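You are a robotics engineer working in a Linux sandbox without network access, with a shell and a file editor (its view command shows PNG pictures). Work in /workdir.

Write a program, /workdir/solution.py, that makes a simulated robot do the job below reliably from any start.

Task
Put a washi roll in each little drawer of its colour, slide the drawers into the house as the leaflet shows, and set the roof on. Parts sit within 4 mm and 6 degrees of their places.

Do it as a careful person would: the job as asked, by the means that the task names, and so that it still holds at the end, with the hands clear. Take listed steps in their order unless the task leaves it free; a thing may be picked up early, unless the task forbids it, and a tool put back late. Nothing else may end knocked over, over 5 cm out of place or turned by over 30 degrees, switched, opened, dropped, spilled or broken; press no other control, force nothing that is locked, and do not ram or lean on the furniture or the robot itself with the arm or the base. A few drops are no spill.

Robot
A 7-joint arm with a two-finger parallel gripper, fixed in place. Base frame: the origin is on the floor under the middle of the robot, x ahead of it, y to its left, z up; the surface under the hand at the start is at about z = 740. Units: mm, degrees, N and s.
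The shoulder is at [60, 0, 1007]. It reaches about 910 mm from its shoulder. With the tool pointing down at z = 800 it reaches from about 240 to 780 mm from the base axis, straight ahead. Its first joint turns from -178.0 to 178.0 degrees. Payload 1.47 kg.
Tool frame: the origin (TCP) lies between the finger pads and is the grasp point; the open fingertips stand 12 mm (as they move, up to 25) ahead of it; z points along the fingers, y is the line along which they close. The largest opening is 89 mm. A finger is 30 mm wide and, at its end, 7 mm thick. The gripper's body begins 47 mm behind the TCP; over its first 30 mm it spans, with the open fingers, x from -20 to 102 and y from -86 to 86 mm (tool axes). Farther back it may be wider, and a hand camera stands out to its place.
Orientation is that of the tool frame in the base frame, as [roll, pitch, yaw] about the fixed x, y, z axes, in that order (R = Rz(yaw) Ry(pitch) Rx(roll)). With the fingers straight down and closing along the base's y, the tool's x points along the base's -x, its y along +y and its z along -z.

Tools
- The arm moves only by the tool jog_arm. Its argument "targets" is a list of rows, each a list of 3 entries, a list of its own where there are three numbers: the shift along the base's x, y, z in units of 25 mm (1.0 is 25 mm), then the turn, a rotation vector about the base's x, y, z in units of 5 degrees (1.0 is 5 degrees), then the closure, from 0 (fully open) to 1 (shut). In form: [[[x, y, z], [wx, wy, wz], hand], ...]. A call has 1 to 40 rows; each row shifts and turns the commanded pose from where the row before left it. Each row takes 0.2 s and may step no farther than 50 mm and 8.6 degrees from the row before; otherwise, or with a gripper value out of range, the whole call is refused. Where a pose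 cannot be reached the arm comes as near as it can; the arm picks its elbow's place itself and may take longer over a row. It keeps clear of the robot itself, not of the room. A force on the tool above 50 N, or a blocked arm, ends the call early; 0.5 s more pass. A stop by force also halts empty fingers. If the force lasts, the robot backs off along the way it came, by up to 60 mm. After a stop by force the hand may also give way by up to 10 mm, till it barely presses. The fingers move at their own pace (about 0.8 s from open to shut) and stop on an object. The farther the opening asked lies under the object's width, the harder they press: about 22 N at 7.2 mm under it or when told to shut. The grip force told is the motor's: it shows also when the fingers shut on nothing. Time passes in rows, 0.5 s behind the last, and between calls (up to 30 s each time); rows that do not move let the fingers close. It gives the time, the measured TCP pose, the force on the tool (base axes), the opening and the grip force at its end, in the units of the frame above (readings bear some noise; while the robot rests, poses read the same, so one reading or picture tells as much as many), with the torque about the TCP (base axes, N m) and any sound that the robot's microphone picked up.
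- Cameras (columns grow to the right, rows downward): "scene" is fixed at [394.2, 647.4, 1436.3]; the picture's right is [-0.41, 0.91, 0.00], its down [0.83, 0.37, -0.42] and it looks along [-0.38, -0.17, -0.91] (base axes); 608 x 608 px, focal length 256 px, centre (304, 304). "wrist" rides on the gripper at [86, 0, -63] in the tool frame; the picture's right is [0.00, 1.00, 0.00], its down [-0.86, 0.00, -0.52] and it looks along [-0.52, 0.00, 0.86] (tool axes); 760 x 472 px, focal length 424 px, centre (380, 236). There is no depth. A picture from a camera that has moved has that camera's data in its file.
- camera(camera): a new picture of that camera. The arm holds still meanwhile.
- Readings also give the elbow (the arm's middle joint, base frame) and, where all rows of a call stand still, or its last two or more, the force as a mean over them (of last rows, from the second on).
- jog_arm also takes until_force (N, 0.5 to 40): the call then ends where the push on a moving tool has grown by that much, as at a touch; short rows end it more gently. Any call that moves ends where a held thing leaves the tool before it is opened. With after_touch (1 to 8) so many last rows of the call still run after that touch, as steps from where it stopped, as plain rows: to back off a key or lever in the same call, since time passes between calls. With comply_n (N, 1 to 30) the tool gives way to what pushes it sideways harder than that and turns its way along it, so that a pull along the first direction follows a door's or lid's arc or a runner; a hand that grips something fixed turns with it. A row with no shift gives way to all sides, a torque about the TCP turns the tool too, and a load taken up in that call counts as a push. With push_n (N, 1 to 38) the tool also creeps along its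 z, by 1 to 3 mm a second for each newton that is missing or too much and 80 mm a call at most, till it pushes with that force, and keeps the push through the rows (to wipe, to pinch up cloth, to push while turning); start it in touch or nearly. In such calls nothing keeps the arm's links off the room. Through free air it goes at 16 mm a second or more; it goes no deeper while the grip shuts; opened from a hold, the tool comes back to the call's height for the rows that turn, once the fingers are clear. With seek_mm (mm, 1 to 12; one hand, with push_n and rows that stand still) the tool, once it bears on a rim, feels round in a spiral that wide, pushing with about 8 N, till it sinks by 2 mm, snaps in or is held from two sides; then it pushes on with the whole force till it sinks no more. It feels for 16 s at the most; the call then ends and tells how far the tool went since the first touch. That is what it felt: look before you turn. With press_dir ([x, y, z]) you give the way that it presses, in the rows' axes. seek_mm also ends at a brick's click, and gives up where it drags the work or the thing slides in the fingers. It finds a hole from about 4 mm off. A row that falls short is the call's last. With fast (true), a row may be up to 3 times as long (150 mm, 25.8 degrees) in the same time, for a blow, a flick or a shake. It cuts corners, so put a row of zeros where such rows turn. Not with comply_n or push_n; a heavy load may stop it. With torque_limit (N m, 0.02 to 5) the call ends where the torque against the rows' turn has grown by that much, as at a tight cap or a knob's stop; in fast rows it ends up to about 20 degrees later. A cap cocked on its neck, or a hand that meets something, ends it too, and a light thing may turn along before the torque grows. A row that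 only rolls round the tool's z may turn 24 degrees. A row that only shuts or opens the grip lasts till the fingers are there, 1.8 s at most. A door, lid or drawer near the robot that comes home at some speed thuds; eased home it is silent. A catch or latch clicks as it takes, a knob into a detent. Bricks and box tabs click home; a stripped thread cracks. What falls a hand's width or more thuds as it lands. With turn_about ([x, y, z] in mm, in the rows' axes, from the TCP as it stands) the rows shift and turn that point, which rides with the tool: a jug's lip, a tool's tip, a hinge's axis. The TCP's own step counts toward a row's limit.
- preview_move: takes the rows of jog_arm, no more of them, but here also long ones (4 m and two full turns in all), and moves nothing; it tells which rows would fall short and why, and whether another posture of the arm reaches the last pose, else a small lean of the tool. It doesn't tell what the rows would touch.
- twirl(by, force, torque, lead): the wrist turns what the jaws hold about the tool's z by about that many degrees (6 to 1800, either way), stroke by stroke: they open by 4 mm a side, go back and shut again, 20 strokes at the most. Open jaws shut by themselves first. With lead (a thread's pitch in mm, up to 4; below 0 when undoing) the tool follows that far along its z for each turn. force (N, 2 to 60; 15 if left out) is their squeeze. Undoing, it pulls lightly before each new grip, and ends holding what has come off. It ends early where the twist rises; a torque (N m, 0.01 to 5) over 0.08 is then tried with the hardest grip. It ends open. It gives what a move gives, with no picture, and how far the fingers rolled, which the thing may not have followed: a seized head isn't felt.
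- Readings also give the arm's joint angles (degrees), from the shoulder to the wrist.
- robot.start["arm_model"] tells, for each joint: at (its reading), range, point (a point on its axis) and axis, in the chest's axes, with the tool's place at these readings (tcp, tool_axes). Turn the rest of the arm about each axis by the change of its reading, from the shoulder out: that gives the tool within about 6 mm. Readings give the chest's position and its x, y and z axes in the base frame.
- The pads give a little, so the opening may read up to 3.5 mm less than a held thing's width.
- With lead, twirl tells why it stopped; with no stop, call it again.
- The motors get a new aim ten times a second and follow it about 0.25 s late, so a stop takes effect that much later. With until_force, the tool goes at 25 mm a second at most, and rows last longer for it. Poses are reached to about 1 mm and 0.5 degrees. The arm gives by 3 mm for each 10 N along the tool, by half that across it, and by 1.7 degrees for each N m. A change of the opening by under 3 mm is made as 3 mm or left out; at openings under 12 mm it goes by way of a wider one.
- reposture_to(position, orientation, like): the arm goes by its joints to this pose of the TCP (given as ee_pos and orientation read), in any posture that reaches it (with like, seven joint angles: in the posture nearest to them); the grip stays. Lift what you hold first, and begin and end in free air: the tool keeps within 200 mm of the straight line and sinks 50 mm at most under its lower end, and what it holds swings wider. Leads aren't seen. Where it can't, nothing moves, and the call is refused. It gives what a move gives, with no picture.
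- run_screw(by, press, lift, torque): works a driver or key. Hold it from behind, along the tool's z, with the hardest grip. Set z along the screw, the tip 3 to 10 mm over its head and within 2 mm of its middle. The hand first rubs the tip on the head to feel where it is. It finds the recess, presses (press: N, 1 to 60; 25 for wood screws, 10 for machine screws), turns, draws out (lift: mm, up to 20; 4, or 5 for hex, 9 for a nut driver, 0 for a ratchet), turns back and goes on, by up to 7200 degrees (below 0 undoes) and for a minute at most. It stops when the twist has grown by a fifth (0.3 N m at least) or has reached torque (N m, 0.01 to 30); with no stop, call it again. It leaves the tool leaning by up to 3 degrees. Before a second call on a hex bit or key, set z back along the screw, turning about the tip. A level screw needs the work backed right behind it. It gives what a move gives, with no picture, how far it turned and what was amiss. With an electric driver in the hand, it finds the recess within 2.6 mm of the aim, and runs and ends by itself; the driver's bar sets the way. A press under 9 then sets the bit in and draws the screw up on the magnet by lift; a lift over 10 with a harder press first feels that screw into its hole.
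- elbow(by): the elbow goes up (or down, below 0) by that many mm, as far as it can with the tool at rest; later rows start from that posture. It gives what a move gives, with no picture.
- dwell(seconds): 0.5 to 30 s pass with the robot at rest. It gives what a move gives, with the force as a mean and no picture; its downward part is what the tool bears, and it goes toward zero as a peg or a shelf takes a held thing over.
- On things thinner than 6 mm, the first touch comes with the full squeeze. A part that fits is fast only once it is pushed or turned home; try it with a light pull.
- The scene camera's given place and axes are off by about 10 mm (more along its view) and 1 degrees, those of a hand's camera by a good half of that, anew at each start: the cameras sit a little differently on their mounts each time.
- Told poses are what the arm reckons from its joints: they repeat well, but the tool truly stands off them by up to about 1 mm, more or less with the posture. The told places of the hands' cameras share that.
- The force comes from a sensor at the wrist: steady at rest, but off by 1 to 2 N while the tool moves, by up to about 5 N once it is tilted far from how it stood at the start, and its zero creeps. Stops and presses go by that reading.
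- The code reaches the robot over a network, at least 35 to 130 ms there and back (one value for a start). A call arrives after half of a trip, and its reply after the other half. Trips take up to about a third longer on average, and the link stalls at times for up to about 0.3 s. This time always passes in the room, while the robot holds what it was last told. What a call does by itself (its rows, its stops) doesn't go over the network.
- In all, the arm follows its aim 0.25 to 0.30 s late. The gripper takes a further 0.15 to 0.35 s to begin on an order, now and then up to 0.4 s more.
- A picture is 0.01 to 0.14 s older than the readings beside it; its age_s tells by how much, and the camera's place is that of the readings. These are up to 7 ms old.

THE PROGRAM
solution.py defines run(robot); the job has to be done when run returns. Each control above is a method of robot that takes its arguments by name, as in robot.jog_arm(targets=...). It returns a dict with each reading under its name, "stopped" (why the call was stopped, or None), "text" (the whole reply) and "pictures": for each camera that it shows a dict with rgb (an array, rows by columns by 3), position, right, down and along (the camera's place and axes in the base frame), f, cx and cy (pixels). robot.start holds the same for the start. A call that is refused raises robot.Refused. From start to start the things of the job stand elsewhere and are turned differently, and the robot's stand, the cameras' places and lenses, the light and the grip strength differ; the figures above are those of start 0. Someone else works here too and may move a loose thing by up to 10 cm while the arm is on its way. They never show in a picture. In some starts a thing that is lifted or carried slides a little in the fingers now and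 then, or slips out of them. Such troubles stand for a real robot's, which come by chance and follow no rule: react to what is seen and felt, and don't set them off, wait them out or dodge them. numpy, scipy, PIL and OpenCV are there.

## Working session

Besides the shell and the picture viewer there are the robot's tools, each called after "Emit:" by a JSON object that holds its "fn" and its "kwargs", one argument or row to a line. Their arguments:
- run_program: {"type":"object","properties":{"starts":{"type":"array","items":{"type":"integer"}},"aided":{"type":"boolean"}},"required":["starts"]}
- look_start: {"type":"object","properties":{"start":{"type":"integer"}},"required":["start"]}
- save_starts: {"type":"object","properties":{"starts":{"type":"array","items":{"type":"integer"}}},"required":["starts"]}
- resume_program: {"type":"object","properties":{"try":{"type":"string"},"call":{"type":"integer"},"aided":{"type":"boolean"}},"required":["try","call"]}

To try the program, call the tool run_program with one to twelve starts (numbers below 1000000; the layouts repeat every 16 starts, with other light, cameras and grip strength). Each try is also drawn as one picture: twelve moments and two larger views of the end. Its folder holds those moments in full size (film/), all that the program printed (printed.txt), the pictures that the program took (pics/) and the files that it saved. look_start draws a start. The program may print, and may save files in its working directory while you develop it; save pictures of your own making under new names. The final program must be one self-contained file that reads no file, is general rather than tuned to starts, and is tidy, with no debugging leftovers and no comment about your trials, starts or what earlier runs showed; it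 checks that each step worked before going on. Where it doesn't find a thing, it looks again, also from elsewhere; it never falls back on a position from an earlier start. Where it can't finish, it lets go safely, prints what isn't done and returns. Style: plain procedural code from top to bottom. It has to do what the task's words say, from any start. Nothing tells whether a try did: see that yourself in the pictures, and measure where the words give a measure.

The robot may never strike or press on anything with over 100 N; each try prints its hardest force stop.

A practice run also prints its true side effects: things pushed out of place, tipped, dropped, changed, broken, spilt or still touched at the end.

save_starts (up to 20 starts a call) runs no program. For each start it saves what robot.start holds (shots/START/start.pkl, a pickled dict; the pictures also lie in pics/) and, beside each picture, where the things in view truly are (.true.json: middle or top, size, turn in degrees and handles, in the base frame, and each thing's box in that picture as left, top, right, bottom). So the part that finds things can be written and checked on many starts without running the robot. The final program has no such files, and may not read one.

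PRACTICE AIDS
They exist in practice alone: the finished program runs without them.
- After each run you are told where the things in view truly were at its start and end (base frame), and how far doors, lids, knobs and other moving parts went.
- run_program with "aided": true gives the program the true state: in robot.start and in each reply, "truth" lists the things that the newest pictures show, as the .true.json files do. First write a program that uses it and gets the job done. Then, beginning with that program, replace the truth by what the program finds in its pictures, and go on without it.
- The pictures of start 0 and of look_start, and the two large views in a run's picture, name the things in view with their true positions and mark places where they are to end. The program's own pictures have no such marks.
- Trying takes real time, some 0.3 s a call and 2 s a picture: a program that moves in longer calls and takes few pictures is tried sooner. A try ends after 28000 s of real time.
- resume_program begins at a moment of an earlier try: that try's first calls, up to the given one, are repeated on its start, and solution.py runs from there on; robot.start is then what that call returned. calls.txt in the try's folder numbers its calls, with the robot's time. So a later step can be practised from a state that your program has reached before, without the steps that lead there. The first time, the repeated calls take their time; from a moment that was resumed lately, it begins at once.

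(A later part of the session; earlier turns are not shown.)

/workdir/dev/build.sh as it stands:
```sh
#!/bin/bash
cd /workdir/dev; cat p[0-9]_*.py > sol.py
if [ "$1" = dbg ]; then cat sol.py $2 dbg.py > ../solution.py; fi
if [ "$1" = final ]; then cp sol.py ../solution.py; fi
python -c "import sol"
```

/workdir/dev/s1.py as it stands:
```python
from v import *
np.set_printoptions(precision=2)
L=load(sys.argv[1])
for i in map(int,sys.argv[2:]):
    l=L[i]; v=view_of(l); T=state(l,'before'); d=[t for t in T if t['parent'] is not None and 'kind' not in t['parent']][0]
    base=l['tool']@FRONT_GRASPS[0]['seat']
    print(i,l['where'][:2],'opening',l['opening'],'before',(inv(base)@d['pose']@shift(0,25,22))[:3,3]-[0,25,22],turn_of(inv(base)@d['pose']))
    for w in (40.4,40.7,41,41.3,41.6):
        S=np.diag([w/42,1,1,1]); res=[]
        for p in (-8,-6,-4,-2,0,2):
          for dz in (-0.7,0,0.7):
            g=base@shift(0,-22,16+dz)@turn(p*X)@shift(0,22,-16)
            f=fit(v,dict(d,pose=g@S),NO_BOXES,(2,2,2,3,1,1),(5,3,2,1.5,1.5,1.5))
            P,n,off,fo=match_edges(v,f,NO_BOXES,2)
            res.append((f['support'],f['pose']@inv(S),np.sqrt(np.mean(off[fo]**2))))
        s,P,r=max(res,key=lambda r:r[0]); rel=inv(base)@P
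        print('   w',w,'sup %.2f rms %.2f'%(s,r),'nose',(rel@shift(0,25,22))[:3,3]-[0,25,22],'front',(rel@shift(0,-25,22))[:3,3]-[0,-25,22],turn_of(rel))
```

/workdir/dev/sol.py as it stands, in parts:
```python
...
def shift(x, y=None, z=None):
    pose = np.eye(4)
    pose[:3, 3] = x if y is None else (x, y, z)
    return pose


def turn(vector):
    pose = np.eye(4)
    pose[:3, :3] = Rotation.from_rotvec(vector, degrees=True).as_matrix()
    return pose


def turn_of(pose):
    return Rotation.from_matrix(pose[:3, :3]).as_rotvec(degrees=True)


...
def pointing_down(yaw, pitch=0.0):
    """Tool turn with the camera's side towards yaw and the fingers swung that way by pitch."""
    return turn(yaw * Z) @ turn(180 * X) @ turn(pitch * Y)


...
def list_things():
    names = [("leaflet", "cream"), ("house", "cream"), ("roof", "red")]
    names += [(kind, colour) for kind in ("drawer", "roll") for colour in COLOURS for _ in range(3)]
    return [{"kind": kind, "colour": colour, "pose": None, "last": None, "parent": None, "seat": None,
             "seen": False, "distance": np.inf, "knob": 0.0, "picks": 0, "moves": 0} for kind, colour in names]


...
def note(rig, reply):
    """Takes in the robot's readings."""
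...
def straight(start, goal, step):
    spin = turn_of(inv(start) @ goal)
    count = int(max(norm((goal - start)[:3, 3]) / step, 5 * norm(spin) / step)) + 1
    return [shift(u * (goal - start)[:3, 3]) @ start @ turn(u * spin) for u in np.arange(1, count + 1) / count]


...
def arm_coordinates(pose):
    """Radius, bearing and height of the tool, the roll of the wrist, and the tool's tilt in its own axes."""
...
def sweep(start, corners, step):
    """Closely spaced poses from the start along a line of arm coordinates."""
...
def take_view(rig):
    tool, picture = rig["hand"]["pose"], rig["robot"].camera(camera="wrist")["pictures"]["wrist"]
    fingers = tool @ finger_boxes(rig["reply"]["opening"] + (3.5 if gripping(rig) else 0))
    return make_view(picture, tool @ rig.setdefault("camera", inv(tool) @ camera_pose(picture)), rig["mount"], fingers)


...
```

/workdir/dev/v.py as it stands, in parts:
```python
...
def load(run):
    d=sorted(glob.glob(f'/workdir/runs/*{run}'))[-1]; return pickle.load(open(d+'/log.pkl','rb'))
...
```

```bash
cd /workdir/dev; cat ../runs/020_start54/probe.txt | sed 's/  */ /g' | head -75; echo; grep " in " ../runs/020_start49/probe.txt | sed 's/  */ /g'; cat ../runs/020_start54/trace.txt | cut -c1-100
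```

```text
(0, 1) in (-4, 2, 7) err [ 0.47 -0.28 -0.31] [-0.3 0.2 -0. ] f [0. 0. 0.]
(0, 1) in (2.3, 2, 7) err [0.01 0.3 0.09] [ 0.3 -0.2 0.1] f [0.12 0.09 0.02]
(0, 1) in (2.3, 0, 7) err [-0.35 -0.55 1.09] [0.2 0.3 0. ] f [-0.04 0.07 0.07]
(0, 1) in (7, 0, 5) err [ 0.49 0.6 -0.58] [-0.2 -0.3 -0.2] f [ 0.17 -0.32 1.04]
(0, 1) in (12, 0, 0.5) err [-0.68 -0.07 -0.74] [-0. 0.1 0.4] f [ 0.1 -0.26 0.82]
(0, 1) in (18, 0, 0) err [-0.28 -0.11 -0.21] [-0. 0. -0.1] f [-0.21 0.05 -0.35]
(0, 1) z-1 (18,) err [-0.09 -0.27 -0.2 ] [-0. -0.1 -0.1] f [-0.14 0.16 -0.13]
(0, 1) z-1 (18,) err [ 0.68 0.03 -0.1 ] [-0. -0.1 -0.1] f [-0.16 0.18 -0.12]
(0, 1) z-1 (18,) err [-0.43 -0.54 -0.91] [ 0.1 0. -0.1] f [0.23 0.19 1.06]
(0, 1) z1 (18,) err [ 0.58 1.19 -0.21] [-0. -0.1 -0.1] f [-0.03 0.18 -0.79]
(0, 1) x1 (18,) err [-0.37 -0.52 -0.2 ] [-0.1 0. 0.4] f [-0.24 0.02 -0.12]
(0, 1) x1 (18,) err [ 0.91 -0.29 -0.3 ] [-0.1 0. -0.1] f [-0.18 0.16 0.08]
(0, 1) x1 (18,) err [ 0.63 0.67 -0.71] [-0. 0. -0.1] f [-0.03 0.02 0.83]
(0, 1) x1 (18,) err [ 1. -0.18 -0.6 ] [-0. 0. -0.1] f [-0.07 0.15 0.21]
(0, 1) x1 (18,) err [ 1.65 -0.01 -0.6 ] [-0. 0. 0.] f [-0.82 0.07 0.31]
(0, 1) x-1 (18,) err [-0.59 -0.71 -0.91] [-0. 0. -0.1] f [0.04 0.14 0.31]
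(0, 1) x-1 (18,) err [-0.8 0.26 -0.51] [-0. 0. -0.1] f [ 0.25 -0.07 0.19]
(0, 1) x-1 (18,) err [-1.13 0.32 -0.14] [0.4 0.1 0.4] f [0.21 0.03 0.17]
(0, 1) x-1 (18,) err [-0.78 -0.1 -0.51] [-0. 0. -0.1] f [-0.14 0.13 0.27]
(0, 1) x-1 (18,) err [-1.25 -0.37 -0.61] [-0. -0.1 -0.1] f [-0.09 0.11 0.35]
(0, 1) x-1 (18,) err [-1.48 0.75 -0.9 ] [-0.1 0. -0.2] f [ 0.24 -0.04 0.32]
(0, 1) x-1 (18,) err [-2.54 -0.3 -0.81] [-0. -0.1 0.3] f [0.38 0.33 0.26]
(0, 1) in (23,) err [-0. 0.03 -0.71] [-0.1 0. -0.2] f [-0.3 -0.22 0.53]
(1, 0) in (-4, 2, 7) err [-0.15 0.16 0.45] [-0. -0. -0.] f [0. 0. 0.]
(1, 0) in (2.3, 2, 7) err [ 0.92 -0.39 -0.14] [-0. -0. -0.] f [-0.14 -0.09 -0.02]
(1, 0) in (2.3, 0, 7) err [-0.84 0.45 -0.15] [-0. -0. -0.] f [-0.17 -0.36 0.74]
(1, 0) in (7, 0, 5) err [0.18 0.18 0.06] [0.2 0. 0.3] f [-0.01 0.02 0.02]
(1, 0) in (12, 0, 0.5) err [-0. 0.32 -0.22] [ 0.1 -0.1 -0.2] f [0.09 0.24 0.87]
(1, 0) in (18, 0, 0) err [ 0.17 -0.46 0.02] [ 0.1 -0.2 0.2] f [-0.05 0.1 0.4 ]
(1, 0) z-1 (18,) err [ 0.25 0.67 -0.08] [-0. 0.2 -0.4] f [ 0.11 -0.05 0.34]
(1, 0) z-1 (18,) err [-0.12 -0.38 -0.08] [0.1 0.2 0.2] f [-0.48 0.73 2.03]
(1, 0) z1 (18,) err [ 0.16 -0.48 -0.08] [-0. 0.2 0.2] f [-0.34 -0.05 0.98]
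(1, 0) z1 (18,) err [0.48 0.42 0.01] [ 0.2 -0.3 -0.3] f [-0.15 -0.1 0.11]
(1, 0) z1 (18,) err [-1.03 0.44 0.42] [-0. 0.2 0.1] f [-0.06 -0.12 -0.63]
(1, 0) x1 (18,) err [ 0.42 -0.76 0.43] [-0. -0.3 0.2] f [-0.33 -0.16 -0.8 ]
(1, 0) x1 (18,) err [0.16 0.27 0.33] [-0.1 0.2 0.1] f [-0.06 -0.06 -0.08]
(1, 0) x1 (18,) err [ 1.65 -0.69 0.23] [-0.1 -0.1 -0.2] f [-0.34 -0.04 -0.09]
(1, 0) x1 (18,) err [1.23 0.24 0.43] [-0.1 -0.1 -0.2] f [-0.34 -0.23 0.04]
(1, 0) x1 (18,) err [ 1.18 0.32 -0.21] [ 0.4 -0. 0.2] f [-0.12 -0.09 0.27]
(1, 0) x1 (18,) err [2.62 0.01 0.24] [-0.1 -0.1 -0.2] f [-0.37 0.04 -0.09]
(1, 0) x-1 (18,) err [-0.99 -0.16 0.41] [0.2 0.3 0. ] f [-0.01 -0.08 -0.03]
(1, 0) x-1 (18,) err [-0.91 -0.11 0.41] [0.2 0.3 0. ] f [-0.09 -0.14 0.03]
(1, 0) x-1 (18,) err [-0.66 0.68 -0.16] [-0.2 -0.4 0. ] f [-0.17 -0.02 0.12]
(1, 0) x-1 (18,) err [-1.03 -0.18 0.02] [-0. 0.1 -0. ] f [-0.11 -0.08 -0.06]
(1, 0) x-1 (18,) err [-0.97 -0.26 -0.08] [-0. 0.1 -0. ] f [-0.12 -0.11 -0.09]
(1, 0) x-1 (18,) err [-2.61 0.23 0.02] [-0. -0. -0.1] f [ 0.5 -0.38 0.1 ]
(1, 0) in (23,) err [-0.07 -0.33 0.01] [-0. 0.1 0.1] f [-0.62 -0.46 -0.01]
(2, 2) in (-4, 2, 7) err [-0.05 0.05 -0.34] [-0.2 -0.2 -0.2] f [0. 0. 0.]
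(2, 2) in (2.3, 2, 7) err [-0.09 0.11 0.86] [0.3 0.1 0.3] f [ 0.03 -0.24 -0.01]
(2, 2) in (2.3, 0, 7) err [ 0.77 -0.04 -0.12] [-0.2 -0.2 -0.2] f [-0.16 0. 0.43]
(2, 2) in (7, 0, 5) err [-0.53 -0.04 0.18] [0.2 0.5 0.4] f [-0.04 -0.18 0.03]
(2, 2) in (12, 0, 0.5) err [-0.21 -0.26 -0.36] [-0.1 -0.3 -0.3] f [-0.11 -0.28 0.63]
(2, 2) in (18, 0, 0) err [-0.19 -0.18 -0.52] [-0.2 0.1 -0. ] f [-0.02 -0.35 0.4 ]
(2, 2) z-1 (18,) err [-0.19 -0.18 -0.52] [-0.2 0.1 -0. ] f [-0.01 -0.13 0.41]
(2, 2) z-1 (18,) err [0.16 0.51 0.04] [ 0.4 -0.3 -0. ] f [-0.14 -0.05 -0.01]
(2, 2) z-1 (18,) err [-0.19 -0.18 -0.52] [-0.2 0.1 -0. ] f [-0. 0.05 0.36]
(2, 2) z-1 (18,) err [-0.51 -0.28 -0.64] [0.1 0.1 0.3] f [0.17 0.05 2.28]
(2, 2) z1 (18,) err [ 0.47 0.01 -0.63] [0. 0.1 0.3] f [-0.27 0.06 0.91]
(2, 2) z1 (18,) err [-0.12 0.98 -0.02] [-0.1 -0. -0.3] f [ 0.05 0.03 -0.45]
(2, 2) x1 (18,) err [ 0.01 -0.48 -0.12] [-0.1 0.1 -0.2] f [-0.04 -0.02 -0.56]
(2, 2) x1 (18,) err [ 0.67 -0.15 0.08] [-0.1 0.1 0.3] f [-0.08 -0.07 0.06]
(2, 2) x1 (18,) err [0.9 0.1 0.07] [ 0.1 -0.4 0.3] f [-0.16 -0.04 -0.16]
(2, 2) x1 (18,) err [ 1.23 0.05 -0.22] [-0.1 0.1 -0.2] f [0.07 0.01 0.01]
(2, 2) x1 (18,) err [ 1.37 -0.04 -0.22] [-0.1 -0. -0.3] f [0.07 0.03 0.02]
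(2, 2) x1 (18,) err [ 1.65 -0.55 -0.63] [0. 0.1 0.4] f [-1.13 0.53 1.54]
(2, 2) x-1 (18,) err [ 0.3 0.23 -0.74] [ 0.1 -0. -0.2] f [ 0.32 -0.26 0.7 ]
(2, 2) x-1 (18,) err [-0.74 0.03 -0.64] [ 0.1 0.1 -0.1] f [ 0.59 -0.15 0.23]
(2, 2) in (23,) err [ 0.4 -0.06 -0.5 ] [-0.4 -0.1 0.4] f [-0.06 -0.22 0.63]
(0, 0) in (-4, 2, 7) err [-0.01 0.2 -0.04] [-0.1 0. -0.1] f [0. 0. 0.]
(0, 0) in (2.3, 2, 7) err [ 0.19 -0.43 0.71] [ 0.4 0.1 -0. ] f [-0.42 -1.24 1.36]
(0, 0) in (2.3, 0, 7) err [-0.18 0.54 0.06] [-0. -0.1 -0.1] f [-0.66 -1.19 1.57]
(0, 0) in (7, 0, 5) err [ 0.35 0.1 -0.6 ] [-0.1 -0.3 -0.1] f [-0.14 -0.65 0.41]
(0, 0) in (12, 0, 0.5) err [ 0.65 -0.6 -0.65] [0.2 0.4 0.2] f [-0.01 0.04 -0.14]
(0, 0) in (18, 0, 0) err [ 0.09 -0.39 0.04] [-0.3 0.1 -0.1] f [-0.12 -0.01 -0.13]
(0, 0) z-1 (18,) err [-0.17 0.73 -0.1 ] [-0.1 -0.3 -0.1] f [-0.1 0.06 -0.59]

(0, 1) in (-4, 2, 7) err [ 0.44 0.58 -0.21] [0.1 0.4 0.2] f [0. 0. 0.]
(0, 1) in (2.3, 2, 7) err [-0.81 -0.32 0.39] [ 0.2 -0.3 -0. ] f [0.01 0.09 0.25]
(0, 1) in (2.3, 0, 7) err [ 0.51 -0.19 -0.3 ] [-0.2 -0.1 -0.3] f [-0.36 -0.45 0.68]
(0, 1) in (7, 0, 5) err [-0.44 -0.12 0.3 ] [0.2 0.3 0.4] f [-0.04 0.05 0.05]
(0, 1) in (12, 0, 0.5) err [ 0.03 -0.02 -0.58] [ 0. -0.2 0.1] f [-0.31 -0.16 1.16]
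(0, 1) in (18, 0, 0) err [ 0.43 0.44 -0.21] [-0.4 0.3 -0.2] f [ 0.23 -0.17 0.15]
(0, 1) in (23,) err [ 1.64 0.06 -0.15] [0. 0.1 0.3] f [-0.04 -0.23 0.24]
(1, 0) in (-4, 2, 7) err [0.13 0.23 0.09] [-0. 0.1 -0. ] f [0. 0. 0.]
(1, 0) in (2.3, 2, 7) err [-0.23 0.16 0.69] [ 0.4 -0.2 -0. ] f [-0.1 -0.13 -0.07]
(1, 0) in (2.3, 0, 7) err [-0.64 0.08 0.3 ] [-0. 0.2 0.5] f [-0.13 0.03 -0.03]
(1, 0) in (7, 0, 5) err [ 0.46 -0.05 -0. ] [ 0.2 -0.1 -0.4] f [-0.34 -0.15 0.33]
(1, 0) in (12, 0, 0.5) err [ 0.24 -0.25 0.02] [-0.2 -0. 0.3] f [-0.13 -0.05 -0.27]
(1, 0) in (18, 0, 0) err [-0.31 -0.14 0.32] [ 0.3 -0.1 0.1] f [-0.09 -0.08 -0.21]
(1, 0) in (23,) err [-1.73 0.06 1. ] [0.4 0. 0.3] f [-0.81 -0.35 -0.06]
(0, 0) in (-4, 2, 7) err [ 0.45 0.39 -0.05] [ 0.2 -0.1 -0.2] f [0. 0. 0.]
(0, 0) in (2.3, 2, 7) err [-0.41 -0.43 0.36] [ 0.2 -0.1 0.3] f [-0.06 -0.11 0.11]
(0, 0) in (2.3, 0, 7) err [0.45 0.15 0.67] [-0.1 0.2 -0.2] f [-0.46 -0.27 1.07]
(0, 0) in (7, 0, 5) err [-0. 0.2 -0.3] [ 0.1 -0. 0.2] f [ 0.41 -0.45 1.14]
(0, 0) in (12, 0, 0.5) err [-0.09 0.61 0.37] [ 0.1 -0. -0.2] f [ 0.04 -0.04 0.27]
(0, 0) in (18, 0, 0) err [-0.72 -0.38 0.3 ] [0.3 0.2 0. ] f [ 0.19 -1.38 2.06]
(0, 0) in (23,) err [ 0.81 0.22 -0.08] [-0. -0. 0.1] f [-0.69 -0.42 0.12]
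(1, 1) in (-4, 2, 7) err [-0.01 0.18 -0.05] [-0. 0.2 -0.1] f [0. 0. 0.]
(1, 1) in (2.3, 2, 7) err [ 0.41 -0.22 -0.33] [-0.2 -0.2 -0. ] f [-0.24 0.37 -0.04]
(1, 1) in (2.3, 0, 7) err [-0.39 0.42 0.16] [ 0.2 -0.5 0.5] f [-0.19 0.46 0.17]
(1, 1) in (7, 0, 5) err [-0. 0.27 0.19] [ 0.2 0.3 -0.3] f [0.17 0.22 0.32]
(1, 1) in (12, 0, 0.5) err [ 0.01 -0.96 -0.19] [-0.3 0.1 0. ] f [0.1 0.38 0.89]
(1, 1) in (18, 0, 0) err [ 0.64 -0.77 0.21] [ 0.2 0.1 -0.2] f [0.15 0.19 0.43]
(1, 1) in (23,) err [ 1.37 -0.37 0.32] [-0. 0.1 -0.1] f [0.32 0.04 0.13]
16-17 house_stands True 8 [167.  455.3 739.6] -125.9
22-22 lose teal roll [329. 292. 746.]
21-22 house_stands True 25 [168.6 455.4 739.8] -126.0
22-22 stands_out (0, 1) 29.0
22-23 house_stands True 25 [168.7 455.6 739.7] -125.9
23-23 stands_out (0, 1) 0.5
26-27 house_stands True 8 [168.5 455.3 739.8] -126.0
31-32 house_stands True 25 [167.8 456.9 739.8] -126.1
32-32 stands_out (1, 0) 26.0
32-33 house_stands True 25 [167.8 456.7 739.9] -126.1
33-33 stands_out (1, 0) 0.5
36-37 house_stands True 8 [168.3 456.9 739.9] -126.1
41-42 house_stands True 25 [168.2 457.4 739.9] -126.3
42-42 stands_out (2, 2) 26.5
42-43 house_stands True 25 [167.8 457.3 740. ] -126.3
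43-43 stands_out (2, 2) -1.0
46-47 house_stands True 8 [167.3 456.6 739.6] -126.3
51-52 house_stands True 25 [175.8 450.4 739.5] -130.9
52-52 stands_out (0, 0) None
52-52 lose pink drawer [185. 504. 752.]
```

```bash
cd /workdir/dev; python - <<'E'
from v import *
np.set_printoptions(precision=2)
rec=pickle.load(open('../runs/020_start49/rec.pkl','rb'))
for r in rec[:40]:
    P=r[3]; print(r[0],r[1],P[:3,3],Rotation.from_matrix(P[:3,:3]).as_euler('xyz',degrees=True),turn_of(P))
E
```

```text
(0, 1) in [ 87.3 494.9 781.6] [ 179.4   22.3 -131.4] [-65.73 145.17  13.69]
(0, 1) in [ 89.7 500.  782.4] [-179.9   22.4 -131.4] [-65.43 144.97  12.83]
(0, 1) in [ 91.7 498.4 780.1] [ 179.8   22.  -131.8] [-65.18 145.57  12.91]
(0, 1) in [ 94.9 503.6 782.6] [ 179.5   20.4 -132.3] [-65.25 147.28  12.36]
(0, 1) in [ 99.2 511.3 785.7] [-180.    15.7 -135.2] [-62.98 152.79   8.68]
(0, 1) in [104.4 516.1 786.8] [ 179.5   14.8 -135.9] [-62.5  154.05   8.78]
(0, 1) z-1 [103.1 516.  786.8] [ 179.7   15.3 -135.8] [-62.4  153.51   8.78]
(0, 1) z-1 [104.4 516.3 786.2] [-179.9   15.1 -135.8] [-62.35 153.61   8.13]
(0, 1) z1 [103.4 516.1 786.3] [ 179.7   15.4 -135.4] [-62.9  153.22   8.9 ]
(0, 1) z1 [103.3 515.5 787.6] [ 179.8   14.6 -135.9] [-62.48 154.16   8.27]
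(0, 1) x1 [104.1 515.9 786.9] [ 179.7   15.2 -135.9] [-62.3  153.65   8.71]
(0, 1) x1 [104.  515.9 786.9] [ 179.7   15.3 -135.4] [-62.94 153.31   8.85]
(0, 1) x1 [104.1 514.9 786. ] [ 179.7   15.3 -135.4] [-62.94 153.31   8.85]
(0, 1) x1 [104.9 514.9 786.8] [ 179.7   15.3 -135.9] [-62.26 153.56   8.76]
(0, 1) x1 [104.8 514.9 786.8] [-179.9   15.  -135.8] [-62.39 153.69   8.08]
(0, 1) x1 [104.9 514.8 786.8] [ 179.7   15.3 -135.4] [-62.94 153.31   8.85]
(0, 1) x1 [104.7 514.9 785.9] [ 179.7   15.3 -135.9] [-62.26 153.56   8.76]
(0, 1) x1 [105.3 513.8 786.8] [ 179.8   14.6 -135.8] [-62.62 154.11   8.29]
(0, 1) x1 [105.9 513.9 786.5] [ 179.7   15.3 -135.4] [-62.94 153.31   8.85]
(0, 1) x1 [105.5 513.9 786.4] [ 179.7   15.3 -135.9] [-62.26 153.56   8.76]
(0, 1) x1 [105.4 513.9 786.4] [ 179.7   15.3 -135.9] [-62.26 153.56   8.76]
(0, 1) x-1 [104.  515.6 786.9] [-179.9   14.9 -135.3] [-63.1  153.53   8.12]
(0, 1) in [108.6 518.1 786.5] [ 179.7   15.2 -135.4] [-62.98 153.4    8.8 ]
(1, 0) in [ 57.  528.4 807.9] [ 179.9   23.3 -132. ] [-64.38 144.52  13.39]
(1, 0) in [ 60.8 533.1 808.4] [-179.7   23.7 -131.9] [-64.2  144.06  13.11]
(1, 0) in [ 62.1 532.  806.4] [ 179.9   23.3 -131.5] [-65.02 144.27  13.53]
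(1, 0) in [ 65.3 536.9 808.2] [-179.9   21.5 -133.5] [-63.05 146.82  11.85]
(1, 0) in [ 70.  544.1 812.4] [-179.9   16.6 -135.5] [-62.22 152.13   8.95]
(1, 0) in [ 73.8 549.1 812.6] [-179.9   16.6 -136. ] [-61.54 152.38   8.85]
(1, 0) z-1 [ 73.8 549.3 812.4] [ 179.9   16.3 -136.6] [-60.9  152.98   8.85]
(1, 0) z1 [ 74.5 549.  812.2] [ 179.9   16.3 -136. ] [-61.71 152.69   8.97]
(1, 0) z1 [ 74.5 549.1 813.5] [-179.7   16.  -135.9] [-61.83 152.82   8.3 ]
(1, 0) z1 [ 74.1 549.1 813.3] [ 179.9   16.3 -136. ] [-61.71 152.69   8.97]
(1, 0) z1 [ 74.2 549.1 813. ] [-179.8   16.6 -136.5] [-60.84 152.61   8.61]
(1, 0) x1 [ 73.9 549.3 813.1] [ 179.8   16.2 -136. ] [-61.78 152.8    9.05]
(1, 0) x1 [ 75.2 548.5 812.9] [-179.9   16.6 -136. ] [-61.54 152.38   8.85]
(1, 0) x1 [ 74.4 548.1 812.6] [-179.8   16.3 -136.2] [-61.35 152.73   8.53]
(1, 0) x1 [ 75.2 548.5 812.9] [-179.8   16.3 -136.2] [-61.35 152.73   8.53]
(1, 0) x-1 [ 73.9 549.3 813.1] [-179.8   16.3 -136.2] [-61.35 152.73   8.53]
(1, 0) x-1 [ 73.8 549.7 812.8] [ 179.8   16.6 -135.9] [-61.77 152.39   9.27]
```

```bash
cd /workdir/dev; cat > x_q.py <<'E'


def run(robot):
    things = list_things()
    rig = {"robot": robot, "things": things, "leaflet": things[0], "house": things[1], "roof": things[2], "hand": {},
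           "closure": 0.0, "mount": np.eye(4), "pattern": {1: 1}, "cells": {}, "begun": None}
    note(rig, robot.start); rec = []
    cmd = [rig["hand"]["pose"].copy()]
    def go(tag, poses):
        rows = [[list((b - a)[:3, 3] / 25), list(turn_of(b @ inv(a)) / 5), 0.0] for a, b in zip(cmd + poses, poses)]
        note(rig, robot.jog_arm(targets=rows + [[[0, 0, 0], [0, 0, 0], 0.0]] * 2)); cmd[0] = poses[-1]
        rec.append((tag, cmd[0], rig["hand"]["pose"], rig["reply"]["joint angles"]))
    P = shift(100, 515, 900) @ pointing_down(-135.3, -15)
    go("to", sweep(cmd[0], [arm_coordinates(cmd[0]), arm_coordinates(P)], 30)[:38]); go("to", straight(cmd[0], P, 20))
    for name, d in (("x", X), ("y", Y), ("z", Z)):
        for k in list(range(1, 22)) + list(range(20, -1, -2)): go(name, [shift(0.15 * k * d) @ P])
    for name, d in (("rx", X), ("rz", Z)):
        for k in list(range(1, 18)) + list(range(16, -1, -2)): go(name, [shift(P[:3, 3]) @ turn(0.07 * k * d) @ shift(-P[:3, 3]) @ P])
    rng = np.random.default_rng(0)
    for k in range(120):
        go("r", [shift(P[:3, 3] + rng.uniform(-4, 4, 3)) @ turn(rng.uniform(-1.5, 1.5, 3) * (k >= 60)) @ shift(-P[:3, 3]) @ P])
    pickle.dump(rec, open("rec.pkl", "wb")); take_view(rig); print(robot.start["arm_model"])
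E
./build.sh dbg x_q.py
```

```text
(no output)
```

Emit:
{"fn": "run_program", "kwargs": {
  "starts": [49]
}}

```text
start 49: the program ran to its end; ended at 331 s after 271 calls; force stops 0; side effects: none; picture: runs/021_start49/film.png
truly, at the start (base frame, mm): drawer house middle [147.0, 558.0, 789.0], turned -45.0 degrees; teal matchbox tray middle [-143.0, 422.0, 757.0], turned 178.0 degrees; yellow matchbox tray middle [10.0, 494.0, 757.0], turned -65.0 degrees; pink matchbox tray middle [-92.0, 601.0, 757.0], turned 43.0 degrees; yellow matchbox tray middle [-85.0, 427.0, 757.0], turned 1.0 degrees; yellow washi roll middle [615.0, 439.0, 753.0], turned -171.0 degrees; pink matchbox tray middle [-178.0, 593.0, 757.0], turned -86.0 degrees; pink washi roll middle [342.0, 361.0, 753.0], turned 167.0 degrees; teal matchbox tray middle [-9.0, 658.0, 757.0], turned 93.0 degrees; teal washi roll middle [613.0, 536.0, 753.0], turned 37.0 degrees; pink matchbox tray middle [-79.0, 504.0, 757.0], turned 9.0 degrees; pink washi roll middle [568.0, 345.0, 751.0], turned 161.0 degrees; teal matchbox tray middle [3.0, 383.0, 757.0], turned -42.0 degrees; teal washi roll middle [486.0, 359.0, 753.0], turned 111.0 degrees; yellow matchbox tray middle [-159.0, 503.0, 757.0], turned 114.0 degrees; yellow washi roll middle [624.0, 369.0, 753.0], turned 157.0 degrees
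truly, at the end (base frame, mm): drawer house middle [147.0, 558.0, 789.0], turned -45.0 degrees; teal matchbox tray middle [-143.0, 422.0, 757.0], turned 178.0 degrees; teal washi roll middle [392.0, 468.0, 753.0], turned -66.0 degrees; yellow matchbox tray middle [10.0, 494.0, 757.0], turned -65.0 degrees; pink matchbox tray middle [-92.0, 601.0, 757.0], turned 43.0 degrees; pink washi roll middle [369.0, 561.0, 753.0], turned -96.0 degrees; yellow matchbox tray middle [-85.0, 427.0, 757.0], turned 1.0 degrees; pink matchbox tray middle [-178.0, 593.0, 757.0], turned -86.0 degrees; teal matchbox tray middle [-9.0, 658.0, 757.0], turned 93.0 degrees; pink matchbox tray middle [-79.0, 504.0, 757.0], turned 9.0 degrees; teal matchbox tray middle [3.0, 383.0, 757.0], turned -42.0 degrees; yellow matchbox tray middle [-159.0, 503.0, 757.0], turned 114.0 degrees; card roof middle [496.0, 624.0, 772.0], turned 14.0 degrees; drawer house parts board middle [-106.0, 522.0, 743.0], turned 1.0 degrees; drawer house leaflet middle [180.0, 798.0, 873.0], turned 0.0 degrees; drawer house parts board middle [479.0, 501.0, 743.0], turned 3.0 degrees
{'at': [64.32, -31.69, -36.14, 127.22, -18.55, 79.69, -144.04], 'range': [[-175.0, 175.0], [-116.0, 118.0], [-175.0, 175.0], [-3.0, 181.0], [-175.0, 175.0], [-95.0, 178.0], [-175.0, 175.0]], 'point': [[60.0, 0.0, 0.0], [60.0, 0.0, 0.0], [-6.7, -138.7, 249.3], [36.8, -119.6, 271.6], [335.0, 65.5, 283.4], [335.0, 65.5, 283.4], [396.9, 109.9, 186.6]], 'axis': [[0.0, 0.0, 1.0], [-0.9013, 0.4333, 0.0], [-0.2276, -0.4735, 0.8509], [-0.5105, 0.8021, 0.3098], [0.798, 0.5761, -0.1768], [-0.5859, 0.8104, -0.0035], [0.0038, -0.0015, -1.0]], 'slides': [False, False, False, False, False, False, False], 'tcp': [397.5, 109.7, 36.8], 'tool_axes': [[-1.0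, 0.0017, -0.0038], [0.0017, 1.0, -0.0015], [0.0038, -0.0015, -1.0]]}
pictures 1 clock 330.9 real 112
```

```bash
cd /workdir/dev; cat > q1.py <<'E'
from v import *
import matplotlib; 
E
python -c "import matplotlib" 2>&1; python - <<'E'
from v import *
np.set_printoptions(precision=2)
rec=pickle.load(open('../runs/021_start49/rec.pkl','rb'))
P=rec[1][1]
for t,c,r,j in rec[1:154]:
    if t in('x','z','rx') or t=='to': print(t,(c-P)[:3,3] if t!='rx' else turn_of(c@inv(P)),(r-P)[:3,3],turn_of(r@inv(P)),j if t=='x' else '')
E=np.array([np.r_[(r-c)[:3,3],turn_of(r@inv(c))] for t,c,r,j in rec if t=='r'])
for e in (E[:60],E[60:]): print(e.mean(0),e.std(0),e.min(0),e.max(0))
E
```

```text
Traceback (most recent call last):
  File "<string>", line 1, in <module>
    import matplotlib
ModuleNotFoundError: No module named 'matplotlib'
to [0. 0. 0.] [-0.2  0.3  0.8] [0.07 0.07 0.13] 
x [0.15 0.   0.  ] [-0.2  0.3  0.8] [0.07 0.07 0.13] [93.0, 6.6, -4.5, 124.0, -15.5, 39.4, -125.1]
x [0.3 0.  0. ] [-0.2  0.3  0.8] [0.07 0.07 0.13] [93.0, 6.6, -4.5, 124.0, -15.5, 39.4, -125.1]
x [0.45 0.   0.  ] [-0.2  0.3  0.8] [0.07 0.07 0.13] [93.0, 6.6, -4.5, 124.0, -15.5, 39.4, -125.1]
x [0.6 0.  0. ] [-0.2  0.3  0.8] [0.07 0.07 0.13] [93.0, 6.6, -4.5, 124.0, -15.5, 39.4, -125.1]
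x [0.75 0.   0.  ] [-0.2  0.3  0.8] [0.07 0.07 0.13] [93.0, 6.6, -4.5, 124.0, -15.5, 39.4, -125.1]
x [0.9 0.  0. ] [0.7 0.4 0.7] [0.07 0.07 0.13] [93.0, 6.7, -4.5, 124.0, -15.4, 39.4, -125.2]
x [1.05 0.   0.  ] [0.7 0.4 0.7] [0.07 0.07 0.13] [93.0, 6.6, -4.5, 124.0, -15.4, 39.4, -125.2]
x [1.2 0.  0. ] [0.7 0.4 0.7] [0.07 0.07 0.13] [93.0, 6.6, -4.5, 124.0, -15.4, 39.4, -125.2]
x [1.35 0.   0.  ] [0.7 0.4 0.7] [0.07 0.07 0.13] [93.0, 6.6, -4.5, 124.0, -15.4, 39.4, -125.2]
x [1.5 0.  0. ] [0.7 0.4 0.7] [0.07 0.07 0.13] [93.0, 6.6, -4.5, 124.0, -15.4, 39.4, -125.2]
x [1.65 0.   0.  ] [0.7 0.4 0.7] [0.07 0.07 0.13] [93.0, 6.6, -4.5, 124.0, -15.4, 39.4, -125.2]
x [1.8 0.  0. ] [1.8 0.7 0.7] [0.07 0.07 0.13] [92.9, 6.7, -4.5, 124.0, -15.4, 39.3, -125.4]
x [1.95 0.   0.  ] [1.8 0.7 0.7] [0.07 0.07 0.13] [92.9, 6.7, -4.5, 124.0, -15.4, 39.3, -125.4]
x [2.1 0.  0. ] [1.8 0.7 0.7] [0.07 0.07 0.13] [92.9, 6.7, -4.5, 124.0, -15.4, 39.3, -125.4]
x [2.25 0.   0.  ] [1.8 0.7 0.7] [0.07 0.07 0.13] [92.9, 6.7, -4.5, 124.0, -15.4, 39.3, -125.4]
x [2.4 0.  0. ] [1.8 0.6 0.7] [0.07 0.07 0.13] [92.9, 6.7, -4.5, 124.0, -15.4, 39.3, -125.4]
x [2.55 0.   0.  ] [1.8 0.7 0.7] [0.07 0.07 0.13] [92.9, 6.7, -4.5, 124.0, -15.4, 39.3, -125.4]
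x [2.7 0.  0. ] [ 3.  -0.2  1. ] [0.07 0.07 0.13] [92.8, 6.5, -4.6, 124.2, -15.4, 39.3, -125.5]
x [2.85 0.   0.  ] [ 3.  -0.1  0.9] [0.07 0.07 0.13] [92.8, 6.5, -4.6, 124.1, -15.4, 39.3, -125.5]
x [3. 0. 0.] [ 3.  -0.2  0.9] [0.07 0.07 0.13] [92.8, 6.5, -4.6, 124.1, -15.4, 39.3, -125.5]
x [3.15 0.   0.  ] [ 3.  -0.1  0.9] [0.07 0.07 0.13] [92.8, 6.5, -4.6, 124.1, -15.4, 39.3, -125.5]
x [3. 0. 0.] [ 3.  -0.1  0.9] [0.07 0.07 0.13] [92.8, 6.5, -4.6, 124.1, -15.4, 39.3, -125.5]
x [2.7 0.  0. ] [ 3.  -0.2  0.9] [0.07 0.07 0.13] [92.8, 6.5, -4.6, 124.1, -15.4, 39.3, -125.5]
x [2.4 0.  0. ] [1.6 0.8 0.6] [0.07 0.07 0.13] [92.8, 6.7, -4.5, 124.0, -15.4, 39.3, -125.4]
x [2.1 0.  0. ] [1.7 0.8 0.7] [0.07 0.07 0.13] [92.8, 6.7, -4.5, 124.0, -15.4, 39.3, -125.4]
x [1.8 0.  0. ] [1.7 0.8 0.6] [0.07 0.07 0.13] [92.8, 6.7, -4.5, 124.0, -15.4, 39.3, -125.4]
x [1.5 0.  0. ] [1.7 0.8 0.6] [0.07 0.07 0.13] [92.8, 6.7, -4.5, 124.0, -15.4, 39.3, -125.4]
x [1.2 0.  0. ] [0.8 0.6 1. ] [0.07 0.07 0.13] [92.9, 6.6, -4.4, 124.0, -15.5, 39.4, -125.2]
x [0.9 0.  0. ] [0.8 0.6 0.9] [0.07 0.07 0.13] [92.9, 6.7, -4.4, 124.0, -15.5, 39.4, -125.2]
x [0.6 0.  0. ] [0.8 0.6 0.9] [0.07 0.07 0.13] [92.9, 6.7, -4.4, 124.0, -15.5, 39.4, -125.2]
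x [0.3 0.  0. ] [-0.2  0.3  0.8] [0.07 0.07 0.13] [92.9, 6.6, -4.4, 124.0, -15.5, 39.4, -125.1]
x [0. 0. 0.] [-0.2  0.3  0.7] [0.07 0.07 0.13] [92.9, 6.6, -4.4, 124.0, -15.5, 39.4, -125.1]
z [0.   0.   0.15] [ 0.2 -0.7  0.9] [0.07 0.07 0.13] 
z [0.  0.  0.3] [ 0.2 -0.7  1. ] [0.07 0.07 0.13] 
z [0.   0.   0.45] [ 0.2 -0.7  1. ] [0.07 0.07 0.13] 
z [0.  0.  0.6] [ 0.2 -0.7  1. ] [0.07 0.07 0.13] 
z [0.   0.   0.75] [ 0.2 -0.7  0.9] [0.07 0.07 0.13] 
z [0.  0.  0.9] [ 0.1 -0.5  2.1] [0.07 0.07 0.13] 
z [0.   0.   1.05] [ 0.1 -0.5  2. ] [0.07 0.07 0.13] 
z [0.  0.  1.2] [ 0.1 -0.5  2. ] [0.07 0.07 0.13] 
z [0.   0.   1.35] [ 0.1 -0.5  2. ] [0.07 0.07 0.13] 
z [0.  0.  1.5] [ 0.1 -0.5  2. ] [0.07 0.07 0.13] 
z [0.   0.   1.65] [ 0.1 -0.5  2. ] [0.07 0.07 0.13] 
z [0.  0.  1.8] [ 0.1 -0.5  2. ] [0.07 0.07 0.13] 
z [0.   0.   1.95] [ 0.1 -0.5  2. ] [0.07 0.07 0.13] 
z [0.  0.  2.1] [ 0.1 -0.5  2. ] [0.07 0.07 0.13] 
z [0.   0.   2.25] [ 0.  -0.7  2.9] [0.07 0.07 0.13] 
z [0.  0.  2.4] [ 0.  -0.7  2.9] [0.07 0.07 0.13] 
z [0.   0.   2.55] [ 0.1 -0.7  2.9] [0.07 0.07 0.13] 
z [0.  0.  2.7] [ 0.1 -0.7  2.9] [0.07 0.07 0.13] 
z [0.   0.   2.85] [ 0.  -0.7  2.9] [0.07 0.07 0.13] 
z [0. 0. 3.] [ 0.  -0.7  2.9] [0.07 0.07 0.13] 
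z [0.   0.   3.15] [ 0.1 -0.7  2.9] [0.07 0.07 0.13] 
z [0. 0. 3.] [ 0.1 -0.7  2.9] [0.07 0.07 0.13] 
z [0.  0.  2.7] [ 0.  -0.7  2.9] [0.07 0.07 0.13] 
z [0.  0.  2.4] [ 0.1 -0.7  2.9] [0.07 0.07 0.13] 
z [0.  0.  2.1] [ 0.1 -0.7  2.9] [0.07 0.07 0.13] 
z [0.  0.  1.8] [ 0.1 -0.7  1.8] [0.07 0.07 0.13] 
z [0.  0.  1.5] [ 0.1 -0.6  1.9] [0.07 0.07 0.13] 
z [0.  0.  1.2] [ 0.  -0.6  1.9] [0.07 0.07 0.13] 
z [0.  0.  0.9] [ 0.2 -0.7  0.7] [0.07 0.07 0.13] 
z [0.  0.  0.6] [ 0.2 -0.6  0.8] [0.07 0.07 0.13] 
z [0.  0.  0.3] [ 0.2 -0.6  0.8] [0.07 0.07 0.13] 
z [0. 0. 0.] [ 0.1 -0.7 -0.1] [0.07 0.07 0.13] 
rx [0.07 0.   0.  ] [ 0.1 -0.6  0. ] [0.07 0.07 0.13] 
rx [0.14 0.   0.  ] [ 0.1 -0.6  0. ] [0.07 0.07 0.13] 
rx [0.21 0.   0.  ] [ 0.1 -0.6  0. ] [0.07 0.07 0.13] 
rx [0.28 0.   0.  ] [ 0.1 -0.6  0. ] [0.07 0.07 0.13] 
rx [0.35 0.   0.  ] [ 0.  -0.6  0. ] [0.07 0.07 0.13] 
rx [0.42 0.   0.  ] [-0.1 -0.4  0.1] [0.55 0.13 0.13] 
rx [0.49 0.   0.  ] [-0.1 -0.4  0. ] [0.55 0.13 0.13] 
rx [0.56 0.   0.  ] [-0.2 -0.4  0. ] [0.55 0.13 0.13] 
rx [0.63 0.   0.  ] [-0.2 -0.4  0. ] [0.55 0.13 0.13] 
rx [0.7 0.  0. ] [-0.1 -0.4  0. ] [0.55 0.13 0.13] 
rx [0.77 0.   0.  ] [-0.1 -0.4  0. ] [0.55 0.13 0.13] 
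rx [0.84 0.   0.  ] [-0.1 -0.4  0. ] [0.55 0.13 0.13] 
rx [0.91 0.   0.  ] [-0.1 -0.4  0. ] [0.55 0.13 0.13] 
rx [0.98 0.   0.  ] [-0.1 -0.6  0.1] [1.04 0.18 0.14] 
rx [1.05 0.   0.  ] [-0.1 -0.5  0. ] [1.04 0.18 0.14] 
rx [1.12 0.   0.  ] [-0.1 -0.5  0. ] [1.04 0.18 0.14] 
rx [1.19 0.   0.  ] [-0.2 -0.5  0. ] [1.04 0.18 0.14] 
rx [1.12 0.   0.  ] [-0.2 -0.5  0. ] [1.04 0.18 0.14] 
rx [0.98 0.   0.  ] [-0.1 -0.5  0. ] [1.04 0.18 0.14] 
rx [0.84 0.   0.  ] [-0.2 -0.5  0. ] [1.04 0.18 0.14] 
rx [0.7 0.  0. ] [-0.2 -0.4  0.1] [0.55 0.13 0.13] 
rx [0.56 0.   0.  ] [-0.2 -0.4  0.1] [0.55 0.13 0.13] 
rx [0.42 0.   0.  ] [-0.2 -0.5  0.1] [0.55 0.13 0.13] 
rx [0.28 0.   0.  ] [-0.2 -0.4  0.1] [0.55 0.13 0.13] 
rx [0.14 0.   0.  ] [-0.2 -0.3  0.1] [0.07 0.07 0.13] 
rx [-0.  0.  0.] [-0.2 -0.3  0.1] [0.07 0.07 0.13] 
[-0.12 -0.39  0.22  0.07  0.07  0.13] [0.34 0.28 0.27 0.   0.   0.02] [-0.79 -1.01 -0.34  0.07  0.07  0.13] [0.51 0.19 0.81 0.07 0.07 0.23]
[-0.03 -0.23  0.32  0.01 -0.01  0.07] [0.31 0.3  0.32 0.12 0.15 0.13] [-0.76 -0.95 -0.29 -0.26 -0.31 -0.2 ] [0.7  0.39 0.91 0.28 0.31 0.34]
```

```bash
cd /workdir/dev; python v.py 020_start54 45-51 38 39 sc=0.8 nc=3 crop=0,150,760,472;  python s1.py 020_start54 45 46 47 48 49| grep -v "w 40\|w 41 "; python v.py 020_start54 list 43-51 | cut -c1-150
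```

```text
45 ['check_hold:1048', 'pick:1086'] opening 41.2 before [-1.11 -4.89 11.43] [14.83  0.28  0.29]
   w 41.3 sup 0.34 rms 1.03 nose [0.24 0.11 2.46] front [0.13 0.13 1.14] [ 1.51  0.44 -0.12]
   w 41.6 sup 0.34 rms 1.02 nose [0.19 0.66 2.37] front [0.21 0.69 0.56] [2.07 0.71 0.04]
46 ['check_hold:1048', 'house_stands:1243'] opening 41.2 before [ 0.27 -5.09 11.72] [14.53  0.6  -0.03]
   w 41.3 sup 0.30 rms 1.01 nose [ 0.27 -0.55  2.93] front [ 0.14 -0.53  1.74] [ 1.36  0.27 -0.16]
   w 41.6 sup 0.30 rms 1.03 nose [0.24 0.61 0.95] front [0.08 0.61 1.42] [-0.54  0.22 -0.18]
47 ['check_hold:1048'] opening 41.2 before [ 0.32 -5.14 11.67] [14.41  0.57 -0.05]
   w 41.3 sup 0.32 rms 0.88 nose [0.23 0.36 2.42] front [0.12 0.38 0.82] [ 1.83  0.31 -0.12]
   w 41.6 sup 0.34 rms 0.84 nose [0.17 0.81 2.21] front [0.16 0.84 0.45] [ 2.01  0.41 -0.  ]
48 [] opening 41.2 before [ 0.39 -5.04 11.68] [14.2   0.77 -0.14]
   w 41.3 sup 0.46 rms 0.77 nose [-0.89 -1.08  4.47] front [ 0.45 -0.83 -0.42] [5.61 0.84 1.6 ]
   w 41.6 sup 0.48 rms 0.74 nose [-0.81 -0.53  4.24] front [ 0.45 -0.26 -0.77] [5.73 1.05 1.51]
49 [] opening 41.2 before [ 0.39 -5.04 11.68] [14.2   0.77 -0.14]
   w 41.3 sup 0.32 rms 0.97 nose [0.52 0.16 2.43] front [0.2  0.18 1.25] [ 1.35 -0.18 -0.38]
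   w 41.6 sup 0.32 rms 1.03 nose [0.46 0.98 1.47] front [0.12 0.99 0.82] [ 0.74 -0.22 -0.4 ]
43 313.2 look:867<pick:1074 [511 117 845 -86   0   0] o 56.4 f [-0.1, -0.4, 0.0]
44 315.9 look:867<pick:1074 [512 118 809 -86   0   0] o 56.4 f [-0.2, -0.4, 0.2]
45 322.1 check_hold:1048<pick:1086 [511 117 818 -86   0   0] o 41.2 f [-0.1, -0.2, 0.0]
46 327.4 check_hold:1048<house_stands:1243<g:1554 [575  83 858 -62   1   0] o 41.2 f [-0.2, -0.4, 0.0]
47 333.4 check_hold:1048 [550  84 783 -64   0  -8] o 41.2 f [-0.3, -0.5, -0.1]
48 335.3  [544  83 783 -65   1  -8] o 41.2 f [-0.3, -0.4, 0.0]
49 345.3  [533  80 787 -64   1  -1] o 41.2 f [-0.1, -0.4, -0.2]
50 371.7  [533  80 785 -64   1  -1] o 41.2 f [0.0, 0.0, -1.1]
51 377.1 look:867<house_stands:1243<g:1554<face_cell:1315 [544  82 869 -61   0 -12] o 46.8 f [-0.1, -0.3, -0.2]
```

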